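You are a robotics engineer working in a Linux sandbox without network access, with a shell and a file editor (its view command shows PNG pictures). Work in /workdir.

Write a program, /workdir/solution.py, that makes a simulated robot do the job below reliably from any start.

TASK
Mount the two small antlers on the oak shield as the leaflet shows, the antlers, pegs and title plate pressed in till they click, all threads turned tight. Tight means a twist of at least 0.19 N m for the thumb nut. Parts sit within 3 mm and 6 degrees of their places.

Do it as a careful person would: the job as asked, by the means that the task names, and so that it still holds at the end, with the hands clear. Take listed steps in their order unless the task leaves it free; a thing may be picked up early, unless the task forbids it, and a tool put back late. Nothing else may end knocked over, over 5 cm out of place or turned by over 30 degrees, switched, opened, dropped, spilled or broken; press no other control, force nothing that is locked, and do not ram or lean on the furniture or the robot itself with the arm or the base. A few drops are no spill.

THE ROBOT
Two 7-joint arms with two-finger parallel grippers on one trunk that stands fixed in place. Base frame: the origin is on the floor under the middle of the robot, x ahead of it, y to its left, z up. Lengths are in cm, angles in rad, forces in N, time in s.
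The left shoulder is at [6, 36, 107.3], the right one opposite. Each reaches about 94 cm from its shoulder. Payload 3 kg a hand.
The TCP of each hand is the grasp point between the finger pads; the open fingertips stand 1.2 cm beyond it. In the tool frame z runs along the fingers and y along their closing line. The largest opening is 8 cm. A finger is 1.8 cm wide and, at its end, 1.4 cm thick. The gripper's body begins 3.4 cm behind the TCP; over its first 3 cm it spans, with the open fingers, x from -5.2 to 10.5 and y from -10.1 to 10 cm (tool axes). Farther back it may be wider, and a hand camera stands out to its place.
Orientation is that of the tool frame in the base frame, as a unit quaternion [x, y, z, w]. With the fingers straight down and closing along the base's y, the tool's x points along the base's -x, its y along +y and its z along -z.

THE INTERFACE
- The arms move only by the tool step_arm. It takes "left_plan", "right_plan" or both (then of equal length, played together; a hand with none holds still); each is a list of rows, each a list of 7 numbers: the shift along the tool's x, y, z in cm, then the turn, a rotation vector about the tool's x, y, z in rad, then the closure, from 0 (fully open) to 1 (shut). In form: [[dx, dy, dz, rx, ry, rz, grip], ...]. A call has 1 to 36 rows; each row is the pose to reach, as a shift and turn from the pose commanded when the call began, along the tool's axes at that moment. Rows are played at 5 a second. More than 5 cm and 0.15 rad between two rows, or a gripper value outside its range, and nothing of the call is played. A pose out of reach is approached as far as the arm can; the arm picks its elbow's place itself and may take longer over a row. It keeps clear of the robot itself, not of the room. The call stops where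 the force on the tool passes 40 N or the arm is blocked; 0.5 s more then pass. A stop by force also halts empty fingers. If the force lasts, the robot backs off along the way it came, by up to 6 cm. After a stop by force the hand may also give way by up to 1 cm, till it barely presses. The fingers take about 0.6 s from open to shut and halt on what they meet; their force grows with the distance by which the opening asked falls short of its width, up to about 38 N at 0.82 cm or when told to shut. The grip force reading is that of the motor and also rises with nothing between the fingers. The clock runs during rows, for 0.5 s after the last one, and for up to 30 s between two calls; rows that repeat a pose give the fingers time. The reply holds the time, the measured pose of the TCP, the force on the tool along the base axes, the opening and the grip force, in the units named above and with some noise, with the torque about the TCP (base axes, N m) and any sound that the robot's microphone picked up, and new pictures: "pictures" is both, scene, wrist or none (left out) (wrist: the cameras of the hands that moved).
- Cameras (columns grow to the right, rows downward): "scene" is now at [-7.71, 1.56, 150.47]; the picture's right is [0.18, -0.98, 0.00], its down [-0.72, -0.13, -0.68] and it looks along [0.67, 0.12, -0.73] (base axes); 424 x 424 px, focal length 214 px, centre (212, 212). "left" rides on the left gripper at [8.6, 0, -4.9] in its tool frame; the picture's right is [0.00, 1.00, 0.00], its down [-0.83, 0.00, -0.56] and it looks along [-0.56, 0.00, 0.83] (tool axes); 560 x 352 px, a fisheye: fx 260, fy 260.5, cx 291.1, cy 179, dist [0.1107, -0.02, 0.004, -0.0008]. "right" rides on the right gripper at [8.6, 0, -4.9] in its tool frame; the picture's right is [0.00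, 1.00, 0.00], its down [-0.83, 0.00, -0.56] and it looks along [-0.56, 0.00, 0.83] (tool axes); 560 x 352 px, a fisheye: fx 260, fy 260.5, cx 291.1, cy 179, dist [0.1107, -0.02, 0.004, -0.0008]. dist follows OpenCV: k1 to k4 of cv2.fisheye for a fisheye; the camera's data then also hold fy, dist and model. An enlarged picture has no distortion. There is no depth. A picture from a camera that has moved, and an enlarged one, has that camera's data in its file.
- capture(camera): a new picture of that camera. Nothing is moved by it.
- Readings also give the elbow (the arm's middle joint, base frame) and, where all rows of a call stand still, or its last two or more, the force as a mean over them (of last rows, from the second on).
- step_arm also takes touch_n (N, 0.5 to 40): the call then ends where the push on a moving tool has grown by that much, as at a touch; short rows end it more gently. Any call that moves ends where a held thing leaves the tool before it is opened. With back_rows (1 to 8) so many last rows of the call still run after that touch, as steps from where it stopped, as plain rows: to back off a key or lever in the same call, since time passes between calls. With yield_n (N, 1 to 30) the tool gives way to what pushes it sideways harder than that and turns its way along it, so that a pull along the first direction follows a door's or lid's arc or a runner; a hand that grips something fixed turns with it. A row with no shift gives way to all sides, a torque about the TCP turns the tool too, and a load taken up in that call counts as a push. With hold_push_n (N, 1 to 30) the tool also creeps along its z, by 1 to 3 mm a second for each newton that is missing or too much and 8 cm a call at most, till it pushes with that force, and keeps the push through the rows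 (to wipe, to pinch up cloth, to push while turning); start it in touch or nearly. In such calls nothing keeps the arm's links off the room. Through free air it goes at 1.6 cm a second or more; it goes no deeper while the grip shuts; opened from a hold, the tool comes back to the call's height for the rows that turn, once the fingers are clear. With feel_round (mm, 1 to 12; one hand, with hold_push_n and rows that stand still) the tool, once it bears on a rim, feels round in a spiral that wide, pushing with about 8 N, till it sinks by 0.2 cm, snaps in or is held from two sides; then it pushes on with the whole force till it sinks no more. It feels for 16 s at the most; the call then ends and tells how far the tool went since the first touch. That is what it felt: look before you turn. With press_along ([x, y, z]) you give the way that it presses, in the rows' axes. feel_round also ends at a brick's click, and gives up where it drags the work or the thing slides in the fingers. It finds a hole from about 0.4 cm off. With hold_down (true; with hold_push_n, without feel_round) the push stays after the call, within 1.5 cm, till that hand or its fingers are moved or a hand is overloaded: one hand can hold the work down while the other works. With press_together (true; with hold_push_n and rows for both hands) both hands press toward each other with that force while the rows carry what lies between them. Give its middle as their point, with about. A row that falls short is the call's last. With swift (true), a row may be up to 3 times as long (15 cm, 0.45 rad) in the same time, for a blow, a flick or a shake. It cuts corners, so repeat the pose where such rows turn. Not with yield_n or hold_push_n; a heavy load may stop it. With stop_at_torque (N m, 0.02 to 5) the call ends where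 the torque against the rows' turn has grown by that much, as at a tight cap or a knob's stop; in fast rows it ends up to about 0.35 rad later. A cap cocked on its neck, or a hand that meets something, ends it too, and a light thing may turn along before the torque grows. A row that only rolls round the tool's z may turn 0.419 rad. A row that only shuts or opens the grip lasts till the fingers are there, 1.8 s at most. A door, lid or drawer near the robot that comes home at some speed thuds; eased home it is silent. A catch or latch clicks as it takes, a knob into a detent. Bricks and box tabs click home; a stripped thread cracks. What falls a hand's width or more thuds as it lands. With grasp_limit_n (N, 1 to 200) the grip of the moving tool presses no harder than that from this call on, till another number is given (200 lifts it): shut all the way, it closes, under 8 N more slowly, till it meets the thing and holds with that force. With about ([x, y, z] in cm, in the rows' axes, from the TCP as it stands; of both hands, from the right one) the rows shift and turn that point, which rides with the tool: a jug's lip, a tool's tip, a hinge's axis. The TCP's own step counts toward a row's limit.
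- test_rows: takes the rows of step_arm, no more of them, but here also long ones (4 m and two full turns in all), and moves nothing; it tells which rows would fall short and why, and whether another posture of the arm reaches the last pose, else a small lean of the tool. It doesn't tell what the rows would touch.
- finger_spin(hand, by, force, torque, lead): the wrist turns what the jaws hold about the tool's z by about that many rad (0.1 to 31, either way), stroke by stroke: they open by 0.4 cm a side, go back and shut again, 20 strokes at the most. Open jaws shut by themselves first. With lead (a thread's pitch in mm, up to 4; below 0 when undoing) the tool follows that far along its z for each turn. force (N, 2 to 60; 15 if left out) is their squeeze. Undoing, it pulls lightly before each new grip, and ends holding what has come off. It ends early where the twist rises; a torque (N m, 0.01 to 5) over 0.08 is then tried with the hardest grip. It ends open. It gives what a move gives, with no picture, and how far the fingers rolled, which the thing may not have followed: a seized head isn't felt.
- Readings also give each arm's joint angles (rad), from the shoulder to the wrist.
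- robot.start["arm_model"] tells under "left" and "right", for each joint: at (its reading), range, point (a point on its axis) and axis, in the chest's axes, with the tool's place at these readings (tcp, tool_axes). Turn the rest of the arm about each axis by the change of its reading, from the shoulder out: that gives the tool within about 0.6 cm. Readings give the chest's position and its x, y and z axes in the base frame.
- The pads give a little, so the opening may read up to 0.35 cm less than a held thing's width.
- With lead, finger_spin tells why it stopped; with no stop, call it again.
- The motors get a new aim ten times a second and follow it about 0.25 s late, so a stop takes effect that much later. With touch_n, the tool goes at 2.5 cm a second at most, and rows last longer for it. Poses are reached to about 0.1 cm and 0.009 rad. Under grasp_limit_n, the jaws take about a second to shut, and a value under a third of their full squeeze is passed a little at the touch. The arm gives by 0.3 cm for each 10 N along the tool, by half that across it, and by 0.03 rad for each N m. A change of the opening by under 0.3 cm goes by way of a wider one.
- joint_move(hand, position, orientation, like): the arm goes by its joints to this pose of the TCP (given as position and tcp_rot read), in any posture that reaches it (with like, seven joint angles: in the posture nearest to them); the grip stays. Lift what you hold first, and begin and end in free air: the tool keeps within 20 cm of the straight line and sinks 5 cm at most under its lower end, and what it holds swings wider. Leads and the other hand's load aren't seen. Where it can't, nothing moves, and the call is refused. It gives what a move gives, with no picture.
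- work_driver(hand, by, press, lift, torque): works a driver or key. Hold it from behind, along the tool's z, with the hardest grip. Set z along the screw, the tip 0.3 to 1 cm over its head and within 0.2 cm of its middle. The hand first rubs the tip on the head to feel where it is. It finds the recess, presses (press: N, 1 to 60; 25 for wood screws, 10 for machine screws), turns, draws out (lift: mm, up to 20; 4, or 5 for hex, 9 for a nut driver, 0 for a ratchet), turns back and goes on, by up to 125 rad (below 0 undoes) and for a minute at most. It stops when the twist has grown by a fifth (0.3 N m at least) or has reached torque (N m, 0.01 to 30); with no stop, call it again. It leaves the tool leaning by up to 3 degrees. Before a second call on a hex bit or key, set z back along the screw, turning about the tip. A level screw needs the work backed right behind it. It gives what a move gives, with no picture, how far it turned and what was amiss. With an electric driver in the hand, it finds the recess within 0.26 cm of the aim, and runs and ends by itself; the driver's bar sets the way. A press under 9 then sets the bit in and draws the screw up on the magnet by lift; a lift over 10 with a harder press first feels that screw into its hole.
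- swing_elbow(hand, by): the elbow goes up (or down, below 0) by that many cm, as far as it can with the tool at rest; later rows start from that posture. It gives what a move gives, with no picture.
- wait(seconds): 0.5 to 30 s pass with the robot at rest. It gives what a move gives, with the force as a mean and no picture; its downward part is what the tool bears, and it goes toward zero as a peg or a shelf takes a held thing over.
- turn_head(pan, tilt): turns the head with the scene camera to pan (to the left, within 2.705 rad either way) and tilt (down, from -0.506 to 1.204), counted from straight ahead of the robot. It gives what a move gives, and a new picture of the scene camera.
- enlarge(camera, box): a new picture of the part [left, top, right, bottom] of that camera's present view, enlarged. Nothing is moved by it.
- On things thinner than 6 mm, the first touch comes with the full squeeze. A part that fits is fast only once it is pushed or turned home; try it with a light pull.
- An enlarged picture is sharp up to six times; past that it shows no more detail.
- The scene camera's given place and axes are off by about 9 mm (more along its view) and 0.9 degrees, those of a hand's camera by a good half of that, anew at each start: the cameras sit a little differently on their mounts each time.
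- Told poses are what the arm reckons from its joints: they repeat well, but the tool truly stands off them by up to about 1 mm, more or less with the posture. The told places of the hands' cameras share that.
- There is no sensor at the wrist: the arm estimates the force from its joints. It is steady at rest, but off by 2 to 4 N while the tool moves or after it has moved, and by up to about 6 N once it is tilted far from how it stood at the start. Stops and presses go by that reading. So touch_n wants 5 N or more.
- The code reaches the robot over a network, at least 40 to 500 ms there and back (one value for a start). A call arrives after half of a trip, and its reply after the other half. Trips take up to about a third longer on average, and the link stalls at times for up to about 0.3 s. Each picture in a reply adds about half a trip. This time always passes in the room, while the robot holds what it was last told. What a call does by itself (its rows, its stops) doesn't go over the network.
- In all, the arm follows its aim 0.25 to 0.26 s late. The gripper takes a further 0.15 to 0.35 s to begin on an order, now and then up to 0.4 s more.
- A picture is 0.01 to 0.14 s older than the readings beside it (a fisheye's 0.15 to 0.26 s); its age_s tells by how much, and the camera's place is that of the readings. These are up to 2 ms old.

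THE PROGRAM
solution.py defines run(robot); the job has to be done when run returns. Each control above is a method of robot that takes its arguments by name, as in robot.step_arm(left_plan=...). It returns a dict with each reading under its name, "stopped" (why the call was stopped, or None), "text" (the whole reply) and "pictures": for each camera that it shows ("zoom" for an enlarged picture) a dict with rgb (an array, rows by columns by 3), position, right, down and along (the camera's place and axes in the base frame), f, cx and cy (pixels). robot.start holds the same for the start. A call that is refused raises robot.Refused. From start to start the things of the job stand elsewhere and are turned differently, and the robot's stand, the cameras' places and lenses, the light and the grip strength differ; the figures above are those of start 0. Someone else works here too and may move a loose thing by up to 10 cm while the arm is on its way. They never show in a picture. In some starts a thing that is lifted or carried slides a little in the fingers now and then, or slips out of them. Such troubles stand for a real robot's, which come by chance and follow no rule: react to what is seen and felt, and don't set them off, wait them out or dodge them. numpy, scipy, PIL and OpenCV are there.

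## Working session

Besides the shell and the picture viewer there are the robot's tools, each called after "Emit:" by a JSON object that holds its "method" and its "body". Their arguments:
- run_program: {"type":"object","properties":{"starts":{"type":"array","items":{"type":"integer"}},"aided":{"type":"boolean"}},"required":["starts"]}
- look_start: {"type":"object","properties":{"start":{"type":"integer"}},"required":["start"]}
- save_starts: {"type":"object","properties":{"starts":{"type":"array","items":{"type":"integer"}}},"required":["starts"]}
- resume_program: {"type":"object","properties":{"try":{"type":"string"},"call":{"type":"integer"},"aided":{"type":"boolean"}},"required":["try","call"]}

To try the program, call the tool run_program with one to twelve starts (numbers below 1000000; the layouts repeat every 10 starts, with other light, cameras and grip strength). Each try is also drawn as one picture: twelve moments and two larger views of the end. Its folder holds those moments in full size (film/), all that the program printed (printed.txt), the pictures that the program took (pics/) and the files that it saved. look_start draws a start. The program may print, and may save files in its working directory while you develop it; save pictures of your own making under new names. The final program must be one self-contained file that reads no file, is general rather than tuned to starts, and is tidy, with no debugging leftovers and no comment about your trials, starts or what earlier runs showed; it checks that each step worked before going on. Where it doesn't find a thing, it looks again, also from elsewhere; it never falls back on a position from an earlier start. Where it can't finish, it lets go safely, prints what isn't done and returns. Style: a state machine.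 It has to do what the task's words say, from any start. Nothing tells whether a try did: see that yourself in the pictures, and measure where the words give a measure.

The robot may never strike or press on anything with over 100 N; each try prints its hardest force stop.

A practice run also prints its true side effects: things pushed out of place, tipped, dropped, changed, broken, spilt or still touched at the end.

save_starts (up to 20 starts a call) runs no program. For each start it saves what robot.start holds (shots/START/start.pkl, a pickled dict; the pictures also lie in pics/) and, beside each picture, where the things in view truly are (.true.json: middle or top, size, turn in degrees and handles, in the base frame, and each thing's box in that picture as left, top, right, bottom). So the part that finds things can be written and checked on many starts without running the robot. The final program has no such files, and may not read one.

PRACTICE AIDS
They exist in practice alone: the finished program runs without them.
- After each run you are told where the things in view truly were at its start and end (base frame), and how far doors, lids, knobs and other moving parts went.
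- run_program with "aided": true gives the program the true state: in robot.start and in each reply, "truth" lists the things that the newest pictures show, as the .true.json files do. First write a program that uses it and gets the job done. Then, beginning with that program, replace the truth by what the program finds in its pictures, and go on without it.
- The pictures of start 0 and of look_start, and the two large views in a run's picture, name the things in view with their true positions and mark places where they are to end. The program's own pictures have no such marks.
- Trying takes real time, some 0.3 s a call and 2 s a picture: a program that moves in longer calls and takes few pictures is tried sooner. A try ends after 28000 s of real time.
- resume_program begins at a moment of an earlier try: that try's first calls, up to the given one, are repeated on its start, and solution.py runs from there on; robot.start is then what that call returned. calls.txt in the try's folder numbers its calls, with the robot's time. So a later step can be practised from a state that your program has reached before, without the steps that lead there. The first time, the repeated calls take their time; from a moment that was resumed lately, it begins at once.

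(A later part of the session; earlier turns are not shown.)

View /workdir/runs/031_start35/film.png

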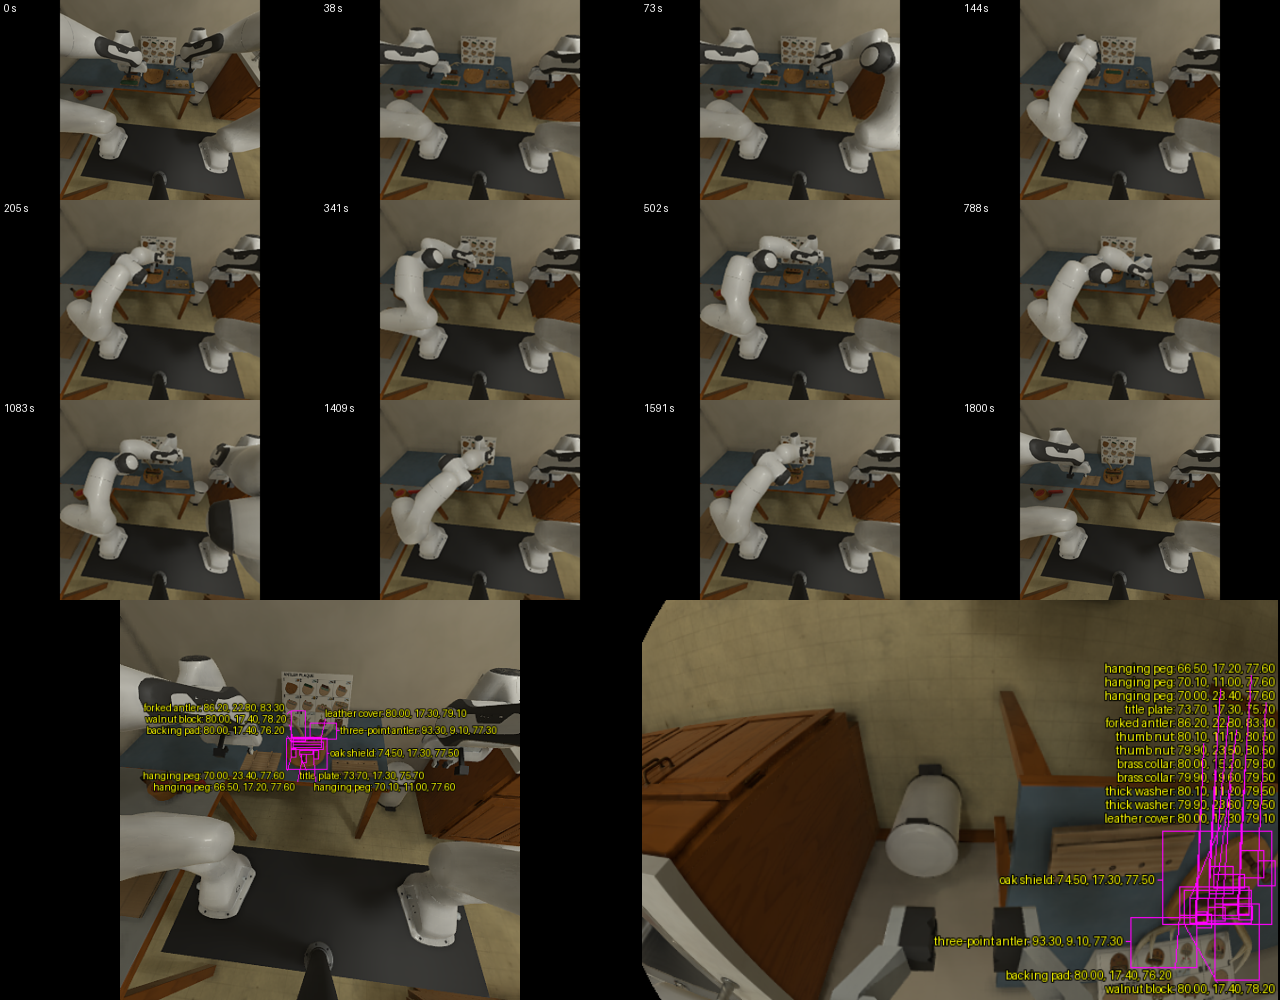

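```bash
cd /workdir/runs/031_start35; sed -i 's/ | stops so far: 1, the hardest at 40 N//; s/stops so far: 1, the hardest at 40 N//' trace.txt; grep -n "hardest\|40 N\|passed" trace.txt | head -5 | cut -c1-250; awk '/three-.choose/{f=1} f' trace.txt | awk '$1<=421' | grep -v "multi" | grep -v " {} " | cut -c1-200 | head -70; grep -B3 -A3 -m1 "stops so far" calls.txt | cut -c1-200
```

```text
657: 295     r {'hold_push_n': 8.0, 'feel_round': 3.0} [73.12 17.22 77.48] w 7.14 F [-2.  -3.3 -1. ] Tz 0.0 the right tool went since the first touch: [-0.33, -0.06, -0.01] | stopped in row 3 (right hand): the force on the tool passed its limit at 40
 387 == three-.choose tries 0 t None
 387    plan right 3.8 w 2.15 at [ 82.79 -21.82  75.8 ] G [0.46 0.49 2.65] [-0.2   0.73 -0.65]  spot [ 75.5  -12.3   75.74] 2.5 s
 387 == three-.pick tries 0 t None
 392       fit three-point antler m0.97 s0.99 d [0.04 0.   0.  ] [-0.3 -0.4  0.1] 
 393     r {'touch_n': 8} [ 82.72 -19.79  81.02] w 3.21 F [-1.  -1.4  1.3] Tz -0.2 
 394       fit three-point antler m0.96 s0.96 d [0.02 0.07 0.  ] [ 0.4 -0.8 -0.3] 
 395     r {'touch_n': 8} [ 83.02 -19.62  77.36] w 3.21 F [-1.3 -1.7 -0.5] Tz -0.14 
 396       fit three-point antler m0.69 s0.95 d [0.21 0.16 0.01] [ 1.2 -2.1 -0. ] 
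 396       fit three-point antler m0.68 s0.94 d [0.19 0.11 0.  ] [ 0.9 -2.  -0.2] 
 397     r {'touch_n': 8} [ 83.16 -19.38  77.15] w 3.21 F [-1.6 -2.4 -0.7] Tz -0.29 
 398     r {'grasp_limit_n': 200} [ 83.17 -19.38  77.19] w 2.28 F [-1.2 -1.9  0.2] Tz -0.04 
 398 == three-.set_down tries 0 t 1054.6
 400       fit three-point antler m0.88 s0.80 d [ 0.15 -0.03  0.08] [ 0.8  0.9 -2.4] 
 400       fit three-point antler m0.93 s0.81 d [ 0.28 -0.03  0.71] [ 4.8 -1.2 -3.2] 
 403     r {'touch_n': 5} [ 75.19 -10.12  77.16] w 2.28 F [-0.1 -1.9  0.1] Tz 0.01  | stopped in row 11 (right hand): TOUCH
 404     r {'grasp_limit_n': 200.0} [ 75.19 -10.12  77.15] w 2.87 F [-0.2 -2.3 -0.3] Tz -0.03 
 406       fit three-point antler m0.04 s0.97 d [-0.05 -0.07 -0.  ] [-0.4  0.1 -0.6] 
 406       fit three-point antler m0.06 s0.97 d [-0.05  0.38  0.  ] [ 1.7 -0.5  1.2] 
 406 == three-.choose tries 1 t None
 421    plan right 8.5 w 0.96 at [ 84.47 -15.4   78.03] G [ 0.29 -0.   -1.51] [-0.57  0.    0.82] HAND spot [64.06 -8.76 84.18] 81.8 s
 421 == three-.pick tries 1 t None
```

```bash
cd /workdir/dev; cat lg.py | head -60
```

```text
"""load a debug log"""
from off import *
def getlog(run):
    log=pickle.load(open(f'/workdir/runs/{run}/log.pkl','rb')); S=pickle.load(open(f'/workdir/runs/{run}/snap.pkl','rb')); cams={'left':Camera(),'right':Camera()}
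    if S:
        for h,c in zip(cams,S[min(S)]['cams']): cams[h].fix,cams[h].table,cams[h].rise=(*c,0.0)[:3]
    def view(e):
        p=dict(e['pic']); p['rgb']=cv2.imdecode(p['rgb'],1); v=View(p,cams[e['hand']],e['width'],[(SHAPES[k],T) for k,T in e.get('load',[])]); v.e=e; return v
    return log,S,cams,view
if __name__=='__main__':
    log,S,cams,view=getlog(sys.argv[1]); a,b=int(sys.argv[2]),int(sys.argv[3]); cols=int(sys.argv[4]) if len(sys.argv)>4 else 3; z=float(sys.argv[5]) if len(sys.argv)>5 else 1
    ims=[]
    for e in log:
        if a<=e['n']<=b:
            v=view(e); last={}
            for f in e['fits']:
                if f[0] not in last or f[3]>last[f[0]][3] : last[f[0]]=f
            im=draw(v,[(SHAPES[k],f[2]) for k,f in last.items()],zoom=z)
            cv2.putText(im,f"{e['n']} {e['tag']}",(4,16),0,.55,(255,255,0),1); ims.append(im)
    while len(ims)%cols: ims.append(0*ims[0])
    cv2.imwrite('/workdir/pics/a.png',np.vstack([np.hstack(ims[i:i+cols]) for i in range(0,len(ims),cols)])[...,::-1])
```

```bash
cd /workdir/dev; python3 lg.py 031_start35 394 406 2 1.2; cp ../pics/a.png ../pics/b.png; python3 lg.py 031_start35 430 460 3 0.9; cd ../runs/031_start35; awk '$1>=285 && $1<=305' trace.txt | cut -c1-330
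```

```text
 285     r {'touch_n': 8} [ 64.64 -24.62  79.23] w 8.01 F [-1.2  0.3  1.2] Tz -0.07 
 286       fit plate m1.00 s1.00 d [ 0.04 -0.02 -0.01] [-0.1  0.   0.1] err [ 0.08 -0.06  0.06] tilt 0.1/0
 287     r {'touch_n': 8} [ 64.44 -26.53  76.34] w 8.01 F [-1.7 -1.5  1.8] Tz -0.14 
 288       fit plate m0.92 s1.00 d [-0.05  0.01 -0.03] [-0.3  0.1 -0. ] err [ 0.03 -0.06  0.03] tilt 0.4/0
 289     r {'grasp_limit_n': 30} [ 64.44 -26.51  76.34] w 7.14 F [-1.6 -2.   1.2] Tz 0.0 
 289 == plate.insert tries 0 t 848.9
 291       fit plate m0.89 s0.78 d [-0.1  -0.02 -0.05] [0.1 0.8 0. ] err [-0.07 -0.02 -0.08] tilt 0.6/0
 291       fit shield m0.89 s1.00 d [-0.13 -0.03 -0.02] [-0.1  0.  -0.1] err [-0.12 -0.08 -0.02] tilt 0.1/0
 294     r {'touch_n': 6} [73.47 17.27 78.22] w 7.14 F [-3.   1.4 -1.4] Tz -0.12 stopped in row 5 (right hand): TOUCH
 295     r {'hold_push_n': 8.0, 'feel_round': 3.0} [73.12 17.22 77.48] w 7.14 F [-2.  -3.3 -1. ] Tz 0.0 the right tool went since the first touch: [-0.33, -0.06, -0.01] | stopped in row 3 (right hand): the force on the tool passed its limit at 40 N (the readings are from after the stop); cp is 
 296       fit plate m0.97 s0.78 d [ 0.01 -0.02 -0.03] [-0.  -2.4 -0. ] err [-0.09 -0.01 -0.08] tilt 2.9/0
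 296       fit shield m0.81 s0.94 d [-0.31 -0.06 -0.01] [-0.2 -0.1  0.4] err [-0.13 -0.05 -0.01] tilt 0.2/0
 296 == plate.push_home tries 0 t None
 297     r {'hold_push_n': 10} [73.13 17.24 77.48] w 7.14 F [-6.1 -7.3  9. ] Tz -0.08 
 298     r {'hold_push_n': 16} [73.13 17.24 77.48] w 7.14 F [ -8.2 -10.5  16.7] Tz 0.08 
 299     r {'hold_push_n': 16} [73.14 17.26 77.48] w 7.14 F [ -9.6 -10.4  16.6] Tz -0.06 
 300     r {'hold_push_n': 24} [73.16 17.27 77.47] w 7.14 F [-14.4 -13.9  24. ] Tz -0.17 
 301     r {'hold_push_n': 30} [73.16 17.27 77.46] w 7.14 F [-17.5 -16.5  29.2] Tz -0.18 
 301 == plate.release tries 0 t 884.6
 302     r {'grasp_limit_n': 200.0} [73.19 17.25 77.5 ] w 7.94 F [-2.4 -1.3  1.2] Tz -0.05 
 303     r {} [67.89 17.16 83.02] w 7.94 F [-1.8 -1.8  0.5] Tz -0.1 
 303 == plate.check tries 0 t 889.4
 304       fit shield m0.91 s1.00 d [-0.08  0.08 -0.03] [-0.1 -0.1  0. ] err [-0.1  -0.08 -0.03] tilt 0.1/0
 304       fit plate m1.00 s1.00 d [-0.    0.01  0.06] [-0.6  0.1  0.5] err [-0.16 -0.08 -0.09] tilt 0.6/0
 304       fit plate m1.00 s1.00 d [-0.01  0.01 -0.51] [-0.6  0.1  0.5] err [-0.17 -0.08 -0.06] tilt 0.6/0
 305     r {'grasp_limit_n': 200.0} [67.9  17.16 82.99] w 0.0 F [-2.1 -1.7  0.8] Tz -0.09 
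```

View /workdir/pics/b.png

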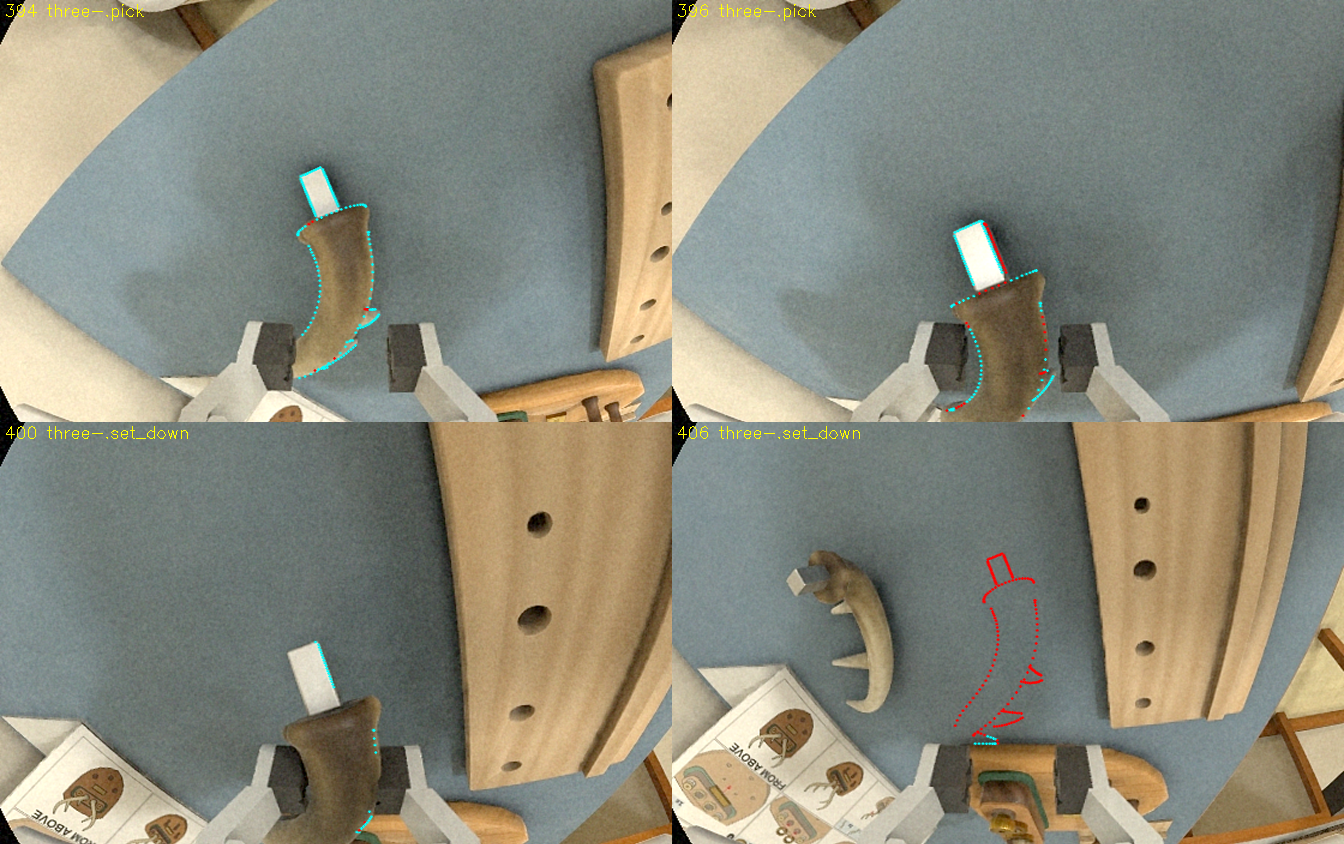

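View /workdir/pics/a.png

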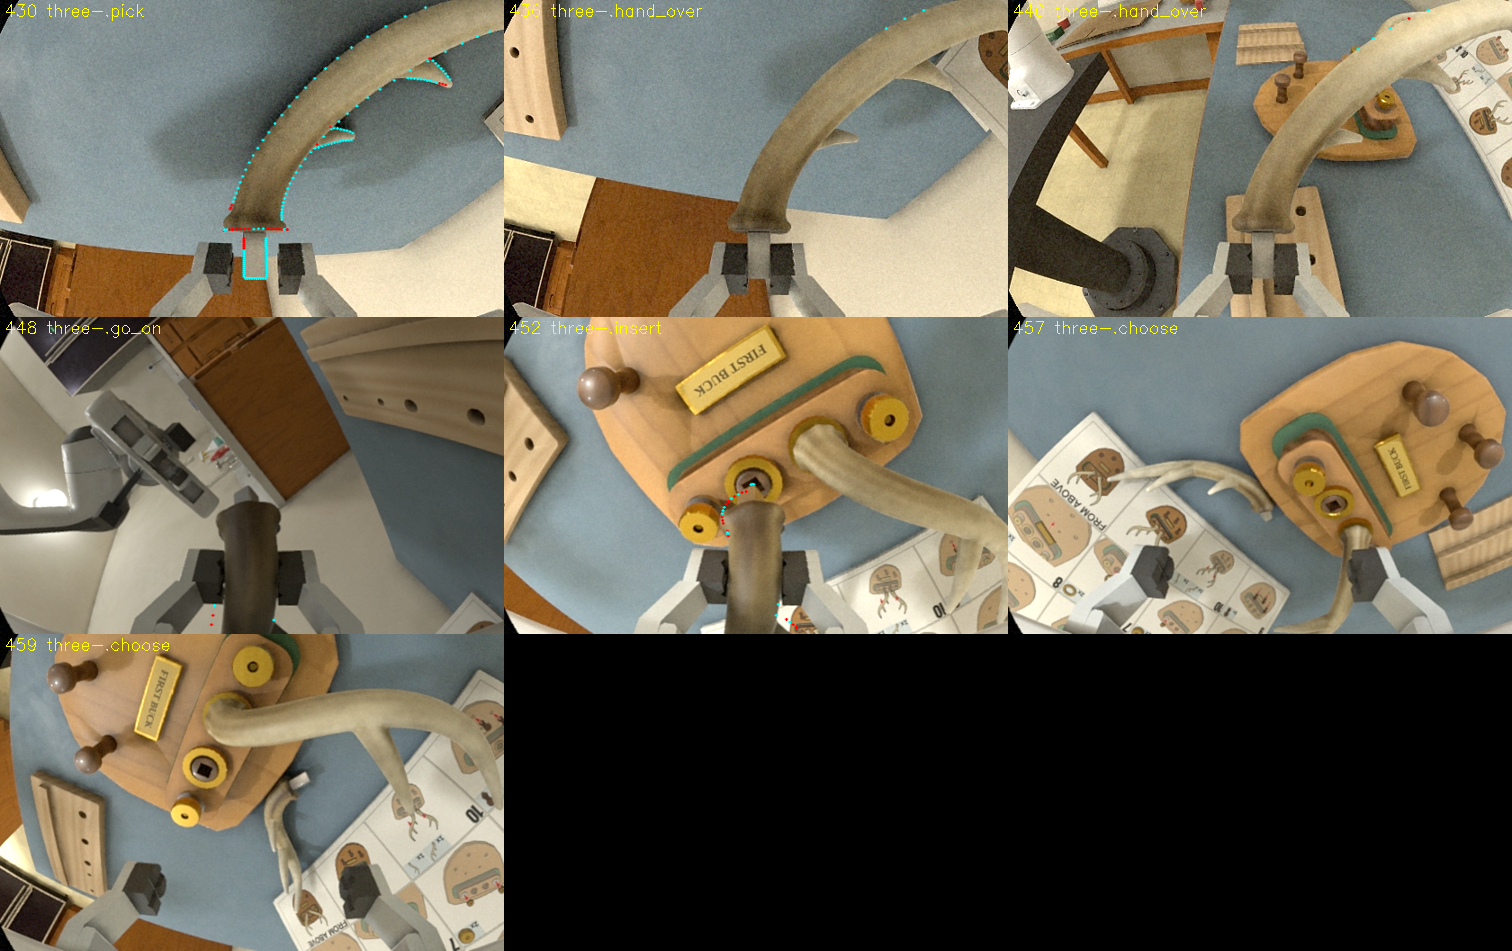

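```bash
cd /workdir/runs; for r in 031_start3[5-9] 027_start34 027_start31; do echo "## $r"; awk '/forked.choose/{f=1} f' $r/trace.txt | awk '/==/{s=$3} /plan /{print} s~/insert/ && /fit (forked|three)/{print} /PRINT/{print} /feel_round/{print $1,"feel"}' | cut -c1-135 | head -22; done
```

```text
## 031_start35
 369    plan left 1.7 w 2.12 at [86.99 49.6  75.71] G [-0.63  0.67  3.25] [-0.06  0.37 -0.93]  spot None 1.3 s
 379       fit forked antler m0.77 s0.72 d [-0.08 -0.06 -0.4 ] [-2.7  1.2  0.3] 
 379       fit forked antler m0.43 s0.85 d [-0.59 -0.91 -3.28] [-13.8  23.   -4. ] 
 383       fit forked antler m0.65 s0.21 d [-0.    0.01  0.03] [-0.5 -0.8  0.3] 
 383       fit forked antler m0.94 s0.15 d [ 0.04 -0.06 -0.3 ] [-0.8  0.  -0.2] 
 387    plan right 3.8 w 2.15 at [ 82.79 -21.82  75.8 ] G [0.46 0.49 2.65] [-0.2   0.73 -0.65]  spot [ 75.5  -12.3   75.74] 2.5 s
 421    plan right 8.5 w 0.96 at [ 84.47 -15.4   78.03] G [ 0.29 -0.   -1.51] [-0.57  0.    0.82] HAND spot [64.06 -8.76 84.18] 81.8 s
 448    plan left 4.2 w 2.12 at [64.06 -8.82 89.73] G [0.67 0.72 3.18] [-0.11 -0.07 -0.99]  spot None 2.4 s
 452       fit three-point antler m0.62 s0.51 d [ 0.04 -0.03  0.67] [-0.7 -6.2 -0.7] 
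 452       fit three-point antler m0.47 s0.62 d [-0.36 -0.27 -1.28] [12.7  8.9 -4.9] 
 452 PRINT insert: the three-point antler is not in the hand as it was
 469 PRINT choose: no hand can bring the three-point antler to its place
 485 PRINT choose: no hand can bring the three-point antler to its place
 501 PRINT choose: no hand can bring the three-point antler to its place
 517 PRINT choose: no hand can bring the three-point antler to its place
 533 PRINT choose: no hand can bring the three-point antler to its place
 549 PRINT choose: no hand can bring the three-point antler to its place
 565 PRINT choose: no hand can bring the three-point antler to its place
 581 PRINT choose: no hand can bring the three-point antler to its place
 597 PRINT choose: no hand can bring the three-point antler to its place
 597 PRINT not mounted: three-point antler
## 031_start36
 390    plan left 1.7 w 2.12 at [86.72 54.55 75.74] G [-0.63  0.67  3.25] [-0.06  0.37 -0.93]  spot None 1.3 s
 400       fit forked antler m0.85 s0.72 d [-0.08  0.07 -0.27] [-1.4  1.1  1.2] 
 400       fit forked antler m0.53 s0.86 d [-0.36 -0.71 -2.73] [-14.1  18.   -2.8] 
404 feel
 407    plan right 3.9 w 2.15 at [ 82.72 -16.57  75.75] G [0.45 0.48 2.64] [-0.17  0.79 -0.59]  spot [ 75.5  -12.5   75.74] 1.9 s
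 423    plan left 2.1 w 2.12 at [ 75.36 -12.58  75.77] G [0.71 0.59 3.48] [-0.13  0.35 -0.93]  spot None 1.0 s
 433       fit three-point antler m0.91 s0.63 d [-0.02 -0.04 -0.14] [ 0.6  1.8 -0.4] 
 433       fit three-point antler m0.53 s0.74 d [-0.06  1.01 -1.54] [ 6.  11.1  7.7] 
437 feel
 440 PRINT all parts are mounted
## 031_start37
 330    plan left 1.7 w 2.12 at [86.64 49.6  75.82] G [-0.63  0.67  3.25] [-0.06  0.37 -0.93]  spot None 1.3 s
 341       fit forked antler m0.85 s0.69 d [-0.1   0.13 -0.14] [-2.5 -0.1  1.9] 
 341       fit forked antler m0.42 s0.84 d [-0.12  0.02 -2.83] [-14.3  18.4   1.6] 
 345       fit forked antler m0.88 s0.16 d [-0.03  0.07 -0.01] [-0.9 -0.4  1. ] 
 345       fit forked antler m0.85 s0.17 d [-0.1   0.18 -0.09] [-0.8  0.4  2.3] 
 349    plan right 2.7 w 2.08 at [ 82.65 -21.58  75.72] G [0.93 0.89 3.61] [-0.05  0.53 -0.85]  spot None 1.5 s
 359       fit three-point antler m0.80 s0.71 d [-0.11 -0.13 -0.22] [ 0.8  1.7 -2.9] 
 359       fit three-point antler m0.83 s0.76 d [-0.15 -0.3  -0.39] [ 0.5  3.4 -4.7] 
 363       fit three-point antler m0.72 s0.16 d [-0.06 -0.07  0.11] [ 1.1 -2.  -1.6] 
 363       fit three-point antler m0.72 s0.17 d [ 0.05 -0.   -0.11] [ 1.9 -1.4 -0.7] 
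 367 PRINT all parts are mounted
## 031_start38
 349    plan left 1.7 w 2.12 at [86.59 49.41 75.76] G [-0.63  0.67  3.25] [-0.06  0.37 -0.93]  spot None 1.3 s
 358       fit forked antler m0.95 s0.72 d [-0.05  0.15 -0.08] [-1.7  0.5  1.3] 
 358       fit forked antler m0.50 s0.82 d [-0.1  -0.97 -2.5 ] [-12.1  17.6  -7.2] 
362 feel
 365    plan right 4.1 w 2.15 at [ 82.74 -21.68  75.73] G [0.46 0.49 2.65] [-0.2   0.73 -0.65]  spot [75.5  -7.3  75.74] 2.1 s
 397    plan right 8.4 w 0.96 at [ 81.89 -14.69  78.1 ] G [ 0.25 -0.   -1.53] [-0.5   0.    0.87] HAND spot [63.17 -8.42 87.28] 76.9 s
 419    plan left 1.5 w 2.12 at [63.09 -8.45 91.47] G [0.69 0.68 3.24] [-0.02  0.08 -1.  ]  spot None 1.4 s
 423       fit three-point antler m0.88 s0.56 d [-0.03 -0.05 -0.24] [ 3.2  0.6 -0.8] 
 423       fit three-point antler m0.68 s0.62 d [ 0.08  0.2  -1.82] [12.7 10.   1.2] 
 426       fit three-point antler m0.90 s0.56 d [ 0.04  0.   -0.2 ] [2.9 0.2 0.3] 
 426       fit three-point antler m0.47 s0.66 d [-0.19  0.02 -2.1 ] [14.9 13.  -1.6] 
 431       fit three-point antler m0.70 s0.15 d [-0.04  0.01 -0.05] [ 0.5 -0.5 -0.3] 
 431       fit three-point antler m0.88 s0.15 d [-0.02 -0.06 -0.24] [ 1.4  0.3 -0.7] 
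 435 PRINT all parts are mounted
## 031_start39
 388    plan left 1.7 w 2.12 at [86.63 54.48 75.77] G [-0.63  0.67  3.25] [-0.06  0.37 -0.93]  spot None 1.3 s
 397       fit forked antler m0.93 s0.71 d [ 0.06 -0.11 -0.27] [ 1.8 -1.3  1.3] 
 397       fit forked antler m0.65 s0.86 d [-0.02 -0.25 -1.11] [ 3.7 -7.3  2.3] 
 401       fit forked antler m0.79 s0.19 d [0.02 0.   0.03] [0.3 0.7 0.3] 
 401       fit forked antler m0.86 s0.13 d [0.02 0.01 0.14] [-0.1  2.   0.2] 
 405    plan right 3.8 w 2.08 at [ 82.65 -16.63  75.73] G [0.93 0.98 3.43] [-0.11  0.7  -0.71]  spot [ 75.5  -12.1   75.74] 2.0 s
 423    plan left 1.6 w 2.12 at [ 75.39 -12.12  75.79] G [0.71 0.59 3.48] [-0.13  0.35 -0.93]  spot None 0.8 s
 435       fit three-point antler m0.81 s0.72 d [ 0.03 -0.03 -0.12] [-0.3 -0.7 -0.1] 
 435       fit three-point antler m0.87 s0.72 d [ 0.04 -0.05 -0.15] [-0.7 -0.4 -0.1] 
 439       fit three-point antler m0.88 s0.72 d [ 0.03 -0.03 -0.07] [-0.3 -0.4 -0.1] 
 439       fit three-point antler m0.88 s0.72 d [ 0.03 -0.05 -0.1 ] [-0.6 -0.3 -0.1] 
 443 PRINT all parts are mounted
## 027_start34
 340    plan left 1.7 w 2.12 at [86.67 54.5  75.77] G [-0.63  0.67  3.25] [-0.06  0.37 -0.93]  spot None 1.0 s
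 349       fit forked antler m0.95 s0.70 d [ 0.04  0.04 -0.2 ] [0.8 1.1 1.2] 
 349       fit forked antler m0.49 s0.87 d [-0.97  0.24 -2.51] [16.4 12.8 -6.5] 
 353       fit forked antler m0.94 s0.19 d [-0.03  0.    0.03] [-0.5 -0.4 -0.1] 
 353       fit forked antler m0.87 s0.14 d [ 0.   -0.01  0.05] [-0.9 -1.   0.2] 
 357    plan right 4.2 w 2.15 at [ 82.57 -16.64  75.72] G [0.45 0.48 2.64] [-0.17  0.79 -0.59]  spot [ 75.1  -12.1   75.74] 1.4 s
 373    plan left 1.9 w 2.12 at [ 74.67 -12.04  75.8 ] G [0.69 0.55 3.47] [-0.08  0.42 -0.9 ]  spot None 0.5 s
 386       fit three-point antler m0.79 s0.65 d [-0.05  0.02 -0.1 ] [-0.2 -2.3 -1.1] 
 386       fit three-point antler m0.42 s0.76 d [ 0.88  0.3  -1.85] [11.2 -9.   4.6] 
 390       fit three-point antler m0.63 s0.19 d [-0.03  0.05 -0.01] [-0.7 -0.7 -0.6] 
 390       fit three-point antler m0.91 s0.12 d [-0.04  0.04  0.18] [-3.6  0.5 -1.1] 
 394 PRINT all parts are mounted
## 027_start31
 675    plan left 1.7 w 2.12 at [86.78 49.53 75.72] G [-0.63  0.67  3.25] [-0.06  0.37 -0.93]  spot None 0.9 s
 685       fit forked antler m0.84 s0.69 d [-0.05  0.12 -0.18] [-1.6  1.   1.5] 
 685       fit forked antler m0.50 s0.81 d [-0.22 -0.2  -1.59] [-6.6 11.  -0.9] 
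 689       fit forked antler m0.85 s0.18 d [-0.04  0.06  0.01] [-0.7 -0.6  0.9] 
 689       fit forked antler m0.89 s0.18 d [-0.06  0.19 -0.06] [-0.1  0.   2.4] 
 693    plan right 4.3 w 2.15 at [ 82.68 -21.79  75.73] G [0.46 0.49 2.65] [-0.2   0.73 -0.65]  spot [58.    5.2  75.74] 1.1 s
 718    plan left 9.1 w 2.15 at [57.19  3.05 75.67] G [0.18 0.87 2.57] [ 0.64 -0.77  0.03] HAND spot [66.22 -0.27 83.4 ] 21.6 s
 740    plan right 3.5 w 1.94 at [66.21 -0.92 83.37] G [2.92 2.62 4.98] [-0.37  0.73 -0.58]  spot [58.    5.2  75.74] 1.5 s
 749    plan left 1.7 w 2.12 at [57.89  5.36 75.79] G [0.71 0.59 3.48] [-0.13  0.35 -0.93]  spot None 1.0 s
 759       fit three-point antler m0.85 s0.64 d [ 0.04  0.07 -0.18] [1.2 1.4 0.2] 
 759       fit three-point antler m0.39 s0.67 d [ 0.08  1.25 -1.18] [5.5 5.8 8.5] 
763 feel
 766 PRINT all parts are mounted
```

```bash
cd /workdir/dev; sed -n 1,330p s3_vision.py
```

```text
# ---------------------------------------------------------------- pictures

MOUNT = frame((8.59, 0.0, -4.86), rot(y=-0.5974) @ rot(z=np.pi / 2))
TINTS = np.array([[1, 0, -1], [-0.5, 1, -0.5], [1 / 3, 1 / 3, 1 / 3]], np.float32)
BRASS = [((1.55, 0.37, -0.1), (0.25, 0.07, 0.5)), ((2.15, 0.54, -0.7), (0.3, 0.09, 0.4)), ((1.3, 0.3, 0.8), (0.2, 0.06, 0.3))]
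COLOURS = {     # shades, as warmth, greenness and lightness against those of the table: their middle and their spread
    'table': [((0.0, 0.0, -0.1), (0.08, 0.04, 0.4))],
    'oak': [((1.17, 0.08, 0.0), (0.16, 0.05, 0.4))],
    'felt': [((0.18, 0.32, -0.4), (0.12, 0.07, 0.35))],
    'walnut': [((0.82, -0.03, -0.55), (0.23, 0.045, 0.35))],
    'steel': [((0.36, -0.01, 0.35), (0.1, 0.04, 0.3)), ((0.23, -0.02, 1.0), (0.08, 0.04, 0.3))],
    'brass': BRASS,
    'gilt': BRASS + [((1.17, 0.23, 0.15), (0.22, 0.06, 0.4))],
    'bone': [((0.52, 0.03, 0.25), (0.13, 0.035, 0.3)), ((0.72, 0.05, -0.2), (0.1, 0.03, 0.3))],
    'pine': [((0.73, 0.02, 0.15), (0.1, 0.035, 0.35))],
}
OPPONENT = np.array([[0.33, 0.33, 0.33], [0.7, 0.0, -0.7], [-0.6, 1.2, -0.6]], np.float32)


def make_finger():
    """The finger on the tool's +y side, with its pad at y = 0."""
    s = Shape()
    for half, section in ((0.9, ((0.0, -0.6), (0.0, 1.2), (1.3, 1.2), (1.4, -0.6))),
                          (1.05, ((0.6, -0.6), (1.4, -0.6), (1.3, -2.0), (2.6, -2.0), (1.1, -3.5), (2.6, -3.5)))):
        s.pieces.append(np.array([(x, y, z) for x in np.linspace(-half, half, 3) for y, z in section]))
    return s


def make_seams():
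    """Where the dark pads meet the pale fingers of the open hand."""
    s = Shape()
    for side in (1, -1):
        s.line((0.87, side * 4.937, -0.62), (0.87, side * 4.937, 0.45), UP, UP, n=8)
        s.line((0.65, side * 4.71, -0.82), (-0.65, side * 4.71, -0.82), UP, UP, n=8)
    return s.edges


FINGER, SEAMS = make_finger(), make_seams()


def fingers(tool, width):
    return [(FINGER, tool @ flat(0, 0, 0, turn) @ flat(0, width / 2, 0)) for turn in (0, np.pi)]


class Camera:
    """What is learnt about a hand's camera."""

    def __init__(self):
        self.fix = np.eye(4)        # how it sits on its mount
        self.rise = 0.0             # how much higher its hand stands than the arm tells
        self.table = None           # the table's colour as it sees it


class View:
    """One picture of a hand's camera."""

    def __init__(self, picture, camera, width, load=()):
        self.camera, self.width, self.rgb = camera, width, picture['rgb']
        self.load = load            # (shape, pose in the tool's frame) of what the hand holds
        axes = np.array([picture['right'], picture['down'], picture['along']], float).T
        self.told = frame(picture['position'], Rotation.from_matrix(axes).as_matrix())
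        self.f = np.array([picture['f'], picture.get('fy', picture['f'])])
        self.centre = np.array([picture['cx'], picture['cy']]) - 0.5
        self.dist = picture.get('dist')
        self.size = np.array(self.rgb.shape[1::-1])
        self.feat = cv2.GaussianBlur(self.rgb.astype(np.float32) @ OPPONENT.T, (0, 0), 0.8)
        grain = self.feat - cv2.GaussianBlur(self.feat, (0, 0), 2.0)
        self.noise = float(np.median(norm(grain, axis=2)))
        self.cache = {}

    @property
    def pose(self):
        return shifted(self.told, self.camera.rise * UP) @ self.camera.fix

    @property
    def tool(self):
        return shifted(self.told, self.camera.rise * UP) @ inv(MOUNT)

    def project(self, points, pose=None):
        return lens(apply(inv(self.pose if pose is None else pose), points), self.f, self.centre, self.dist)

    def scale(self, point):
        """Pixels for each cm at this point."""
        return self.f[0] / norm(point - self.pose[:3, 3])

    def faces(self, T):
        """Whether it looks well enough onto the top of a thing at T."""
        return unit(self.pose[:3, 3] - T[:3, 3]) @ T[:3, 2] > 0.55

    def within(self, uv, margin=3):
        return (uv > margin).all(-1) & (uv < self.size - 1 - margin).all(-1)

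    def pick(self, image, uv):
        q = np.clip(np.rint(uv), 0, self.size - 1).astype(int)
        return image[q[..., 1], q[..., 0]]

    def hand(self):
        return fingers(self.tool, self.width) + [(shape, self.tool @ T) for shape, T in self.load]

    def shows(self, points, covers=(), margin=0.1):
        """Which points lie in the picture, behind neither the hand nor the (shape, pose) pairs in covers."""
        shown = self.within(self.project(points), 5)
        for shape, T in self.hand() + list(covers):
            shown[shown] = ~shape.hides(T, points[shown], self.pose[:3, 3], margin)
        return shown

    def skyline(self, covers):
        """For each pixel, the height at which its ray meets the hand or the covers at the earliest."""
        sky = np.zeros(self.size[::-1], np.float32)
        pieces = [apply(T, corners) for shape, T in self.hand() + list(covers) for corners, _ in shape.hulls]
        for points in sorted(pieces, key=lambda points: points[:, 2].max()):
            own = apply(inv(self.pose), points)
            own = own[own[:, 2] > 0.3]
            if len(own) > 2:
                uv = np.clip(lens(own, self.f, self.centre, self.dist), -3000, 3000)
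                cv2.fillConvexPoly(sky, cv2.convexHull(np.rint(uv).astype(np.int32)), float(points[:, 2].max()))
        return cv2.dilate(sky, np.ones((3, 3)))

    @cached_property
    def tint(self):
        return np.log(cv2.GaussianBlur(self.rgb.astype(np.float32), (0, 0), 1.0) + 4) @ TINTS.T

    def likeness(self, colour):
        """How well each pixel has this colour, from 0 to 1."""
        off = np.min([(((self.tint - self.camera.table - middle) / width) ** 2).sum(2)
                      for middle, width in np.array(COLOURS[colour], np.float32)], 0)
        return 1 / (1 + (off / 5) ** 3)

    def slopes(self, blur):
        """Products of the colour gradients, relative to the brightness, at this blur."""
        blur = round(2 ** (round(2 * np.log2(max(blur, 0.7))) / 2), 2)
        if blur not in self.cache:
            smooth = cv2.GaussianBlur(self.feat, (0, 0), blur)
            gain = np.hypot(blur, 1.2) * 2.5 / (smooth[..., :1] + 8)
            gy, gx = (g * gain for g in np.gradient(smooth, axis=(0, 1)))
            self.cache[blur] = np.stack([(gx * gx).sum(2), (gx * gy).sum(2), (gy * gy).sum(2)], -1)
        return self.cache[blur]

    def find_edges(self, uv, normal, reach):
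        """How far along each normal the nearest strong edge lies, and how much to trust it."""
        s = np.arange(-np.ceil(reach) - 1.5, np.ceil(reach) + 1.6, 0.5)
        tangent = normal[:, ::-1] * [1, -1]
        profile = 0
        for side in (-1.5, 0.0, 1.5):
            q = ((uv + side * tangent)[:, None] + s[None, :, None] * normal[:, None]).astype(np.float32)
            profile = profile + cv2.remap(self.feat, q[..., 0], q[..., 1], cv2.INTER_LINEAR,
                                          borderMode=cv2.BORDER_REPLICATE) / 3
        slope = norm(profile[:, 4:] - profile[:, :-4], axis=2)
        s = s[2:-2]
        peak = (slope[:, 1:-1] >= slope[:, :-2]) & (slope[:, 1:-1] > slope[:, 2:])
        k = 1 + np.argmax(slope[:, 1:-1] * peak * np.exp(-(s[1:-1] / reach) ** 2), 1)
        i = np.arange(len(uv))
        a, b, c = slope[i, k - 1], slope[i, k], slope[i, k + 1]
        offset = s[k] + 0.25 * np.clip((a - c) / np.minimum(a - 2 * b + c, -1e-6), -1, 1)
        floor = 2.0 * self.noise + 0.02 * profile[..., 0].mean(1)
        return offset, np.clip(b / floor - 0.8, 0, 1) * peak[i, k - 1]


def lens(v, f, centre, dist):
    """Pixels of points given in a camera's own frame."""
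    if dist is None:
        return v[..., :2] / np.maximum(v[..., 2:], 1e-3) * f + centre
    r = np.maximum(norm(v[..., :2], axis=-1, keepdims=True), 1e-9)
    a = np.minimum(np.arctan2(r, v[..., 2:]), 1.6)
    a2 = a * a
    return v[..., :2] / r * a * (1 + a2 * (dist[0] + a2 * (dist[1] + a2 * (dist[2] + a2 * dist[3])))) * f + centre


class Sight:
    """The edges that one view shows of a shape, which sits at offset on a thing that stands at T."""

    def __init__(self, view, shape, T, covers, offset=np.eye(4)):
        self.view, self.shape, self.offset = view, shape, offset
        own, _, weights = shape.contour(apply(inv(T @ offset), view.pose[:3, 3]))
        self.shown = view.shows(apply(T @ offset, own), covers)
        self.share = (weights * self.shown).sum() / max(weights.sum(), 1e-9)

    def place(self, T, pivot):
        """Works out the edges' pixels and normals, and how they move with a twist about pivot."""
        view, T = self.view, T @ self.offset
        own, tangents, weights = self.shape.contour(apply(inv(T), view.pose[:3, 3]))
        points = apply(T, own)
        uv = view.project(points)
        self.keep = keep = (weights > 0) & self.shown & view.within(uv)
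        points, self.own, self.uv, self.weight = points[keep], own[keep], uv[keep], weights[keep]
        moves = [tangents[keep] @ T[:3, :3].T] + [np.tile(a, (len(points), 1)) for a in pivot[:3, :3].T]
        moves += [np.cross(a, points - pivot[:3, 3]) for a in pivot[:3, :3].T]
        motion = np.moveaxis(view.project(points + 1e-3 * np.array(moves)) - self.uv, 0, -1) * 1e3
        self.normal, self.motion = unit(motion[..., 0])[:, ::-1] * [1, -1], motion[..., 1:]
        return len(points)


def moved(T, pivot, x):
    return pivot @ twist(x) @ inv(pivot) @ T


def search(sights, T, pivot, span, step):
    """The pose on a grid of twists about pivot whose edges lie best on those of the pictures."""
    arm = np.abs(apply(inv(pivot) @ T, sights[0].shape.body)).max(0)
    lever = np.r_[1, 1, 1, np.hypot(arm[1], arm[2]), np.hypot(arm[0], arm[2]), np.hypot(arm[0], arm[1])]
    while np.prod(2 * np.ceil(span * lever / step) + 1) > 6000:
        step *= 1.15
    grid = np.stack(np.meshgrid(*[np.linspace(-s, s, 2 * int(np.ceil(s * k / step)) + 1)
                                  for s, k in zip(span, lever)]), -1).reshape(-1, 6)
    score, total = np.zeros(len(grid)), 1e-9
    for sight in sights:
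        some = slice(None, None, 1 + sight.place(T, pivot) // 220)
        view, n, w = sight.view, sight.normal[some], sight.weight[some]
        uv = sight.uv[some] + np.moveaxis(sight.motion[some] @ grid.T, -1, 0)
        j = view.pick(view.slopes(0.45 * step * view.scale(T[:3, 3])), uv)
        strength = np.sqrt(np.maximum((j * np.c_[n[:, 0] ** 2, 2 * n[:, 0] * n[:, 1], n[:, 1] ** 2]).sum(2), 0))
        score += (strength / (strength + 0.2)) @ w
        total += w.sum()
    score = score / total - 0.01 * ((grid / np.maximum(span, 1e-9)) ** 2).sum(1)
    return moved(T, pivot, grid[np.argmax(score)]), step


class Fit:
    """A pose, the share of the visible edges that agree with it, and the share that is visible."""

    def __init__(self, pose, sights):
        self.pose, self.sights = pose, sights
        agree = sum((s.weight * s.trust)[np.abs(s.miss) < max(1.5, 0.035 * s.view.scale(pose[:3, 3]))].sum()
                    for s in sights)
        self.match = agree / max(sum(s.weight.sum() for s in sights), 1e-9)
        self.seen = max((s.share for s in sights), default=0.0)


def refine(sights, T, pivot, sigma, prior, reach):
    """Least squares on the edges; sigma is how far each part of the twist from prior is trusted."""
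    sigma = np.maximum(np.asarray(sigma, float), 1e-4)
    change = inv(pivot) @ T @ inv(prior) @ pivot
    x = np.r_[change[:3, 3], rotvec(change[:3, :3])]
    for shrink in (1.0, 1.0, 0.7, 0.5, 0.35, 0.25, 0.2, 0.2):
        sights = [s for s in sights if s.place(T, pivot)]
        rows = [np.zeros((0, 9))]
        for s in sights:
            pixels = max(2.5, shrink * reach * s.view.scale(T[:3, 3]))
            s.miss, s.trust = s.view.find_edges(s.uv, s.normal, pixels)
            rows.append(np.c_[np.einsum('na,nak->nk', s.normal, s.motion), s.miss, s.weight * s.trust,
                              np.full(len(s.uv), pixels)])
        rows = np.vstack(rows)
        A, b, weight, dx = rows[:, :6], rows[:, 6], rows[:, 7], np.zeros(6)
        for k in range(5):
            w = 0.1 * weight / (1 + ((b - A @ dx) / (rows[:, 8] * (0.6 if k < 2 else 0.3))) ** 2)
            dx = np.linalg.solve((A.T * w) @ A + np.diag(sigma ** -2), (A.T * w) @ b - x / sigma ** 2)
        x += dx
        T = moved(prior, pivot, x)
    return Fit(T, sights)


def fit(shape, T, views, span, sigma, pivot=None, covers=(), step=0.2, riders=()):
    """Finds a shape's pose near T: on a grid of twists about pivot within span first, then finely.

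    riders are (shape, offset) pairs that move with it, and whose edges count as its own.
    """
    members = [(shape, np.eye(4)), *riders]

    def sighted(pose):
        hiding = [(own, pose @ offset) for own, offset in members]
        sights = [Sight(view, own, pose, [*covers, *hiding[:k], *hiding[k + 1:]], offset)
                  for view in views for k, (own, offset) in enumerate(members)]
        return [sight for sight in sights if sight.share > 0.04]

    prior, span = T, np.array(span, float)
    pivot = frame(apply(T, shape.middle)) if pivot is None else pivot
    sights = sighted(T)
    while span.any() and sights:
        T, used = search(sights, T, pivot, span, step)
        span, sights = span * 0.35 * (used > 1.4 * step), sighted(T)
    return refine(sights, T, pivot, sigma, prior, step)


def calibrate(camera, sights, T, close_up):
    """Corrects the camera by sights of a flat thing at about T, and if close_up by the fingers; gives its pose."""
    seams = []
    for view in (s.view for s in sights if close_up and s.view.width > 7.9):
        uv, ahead = (view.project(apply(view.tool, SEAMS[:, :3] + step * SEAMS[:, 3:6])) for step in (0, 1e-3))
        normal = unit(ahead - uv)[:, ::-1] * [1, -1]
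        seams.append((view, uv, normal, *view.find_edges(uv, normal, 6.0)))

    def misses(x):
        rows = [x[:6] / [1, 1, 1, 0.02, 0.02, 0.02], x[6:7] / 0.1]
        for s in sights:
            pose = shifted(s.view.told, x[6] * UP) @ twist(x[:6])
            uv = s.view.project(apply(T @ flat(x[7], x[8], 0, x[9]), s.own), pose)
            rows.append(0.5 * (((uv - s.uv) * s.normal).sum(1) - s.miss) * np.sqrt(s.weight * s.trust))
        for view, uv, normal, miss, trust in seams:
            now = view.project(SEAMS[:, :3], MOUNT @ twist(x[:6]))
            rows.append(0.4 * (((now - uv) * normal).sum(1) - miss) * np.sqrt(trust))
        return np.concatenate(rows)

    x = least_squares(misses, np.zeros(10), loss='soft_l1', f_scale=0.5, x_scale='jac').x
    camera.fix, camera.rise = twist(x[:6]), x[6]
    return T @ flat(x[7], x[8], 0, x[9])


def lettering(view, T):
    """How well the lettering reads if the plate stands at T, and if it stands half a turn round."""
    cells = level(grid((-0.744, -3.14), (0.75, 3.15), 0.0125)[::-1, :, ::-1], 1.7)
    uv = view.project(apply(T, cells)).astype(np.float32).reshape(120, -1, 2)
    face = -cv2.resize(cv2.remap(view.feat[..., 0], uv, None, cv2.INTER_LINEAR), (63, 10), interpolation=cv2.INTER_AREA)
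    return [float(cv2.matchTemplate(face, np.ascontiguousarray(text), cv2.TM_CCOEFF_NORMED).max())
            for text in (LETTERING, LETTERING[::-1, ::-1])]


def read_lettering(view, T):
    right, wrong = lettering(view, T)
    return 3.0 * (right - wrong) * min(1.0, view.scale(T[:3, 3]) / 12)


def read_grain(view, T):
    """How much better the streaks at its ends agree if the block stands at T than if it stands half a turn round."""
    cells = grid((-1.775, 4.2), (1.8, 7.3), 0.05)[..., ::-1]
    cells = level(cells[np.abs(cells[..., 0] - STUDS[1][0]) > 0.57], 2.4)
    scores, t = [], np.arange(len(GRAIN))
    for points in (apply(T, cells), apply(T, cells * [-1, -1, 1])):
        if not view.shows(spread(points, 40)).all():
            return 0.0
        rgb = cv2.remap(view.rgb, view.project(points).astype(np.float32)[:, None], None, cv2.INTER_LINEAR)
        profile = np.log(np.maximum((rgb @ [1, 0, -0.8]).reshape(len(t), -1).mean(1), 1))
        profile -= np.polyval(np.polyfit(t, profile, 2), t)
        scores.append(GRAIN @ profile / np.hypot(norm(profile), 0.03))
    return (scores[0] - scores[1]) * np.clip((view.scale(T[:3, 3]) - 6.5) / 3, 0, 1)


READERS = {'plate': read_lettering, 'block': read_grain}    # the antlers catch in the block only one way round
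```

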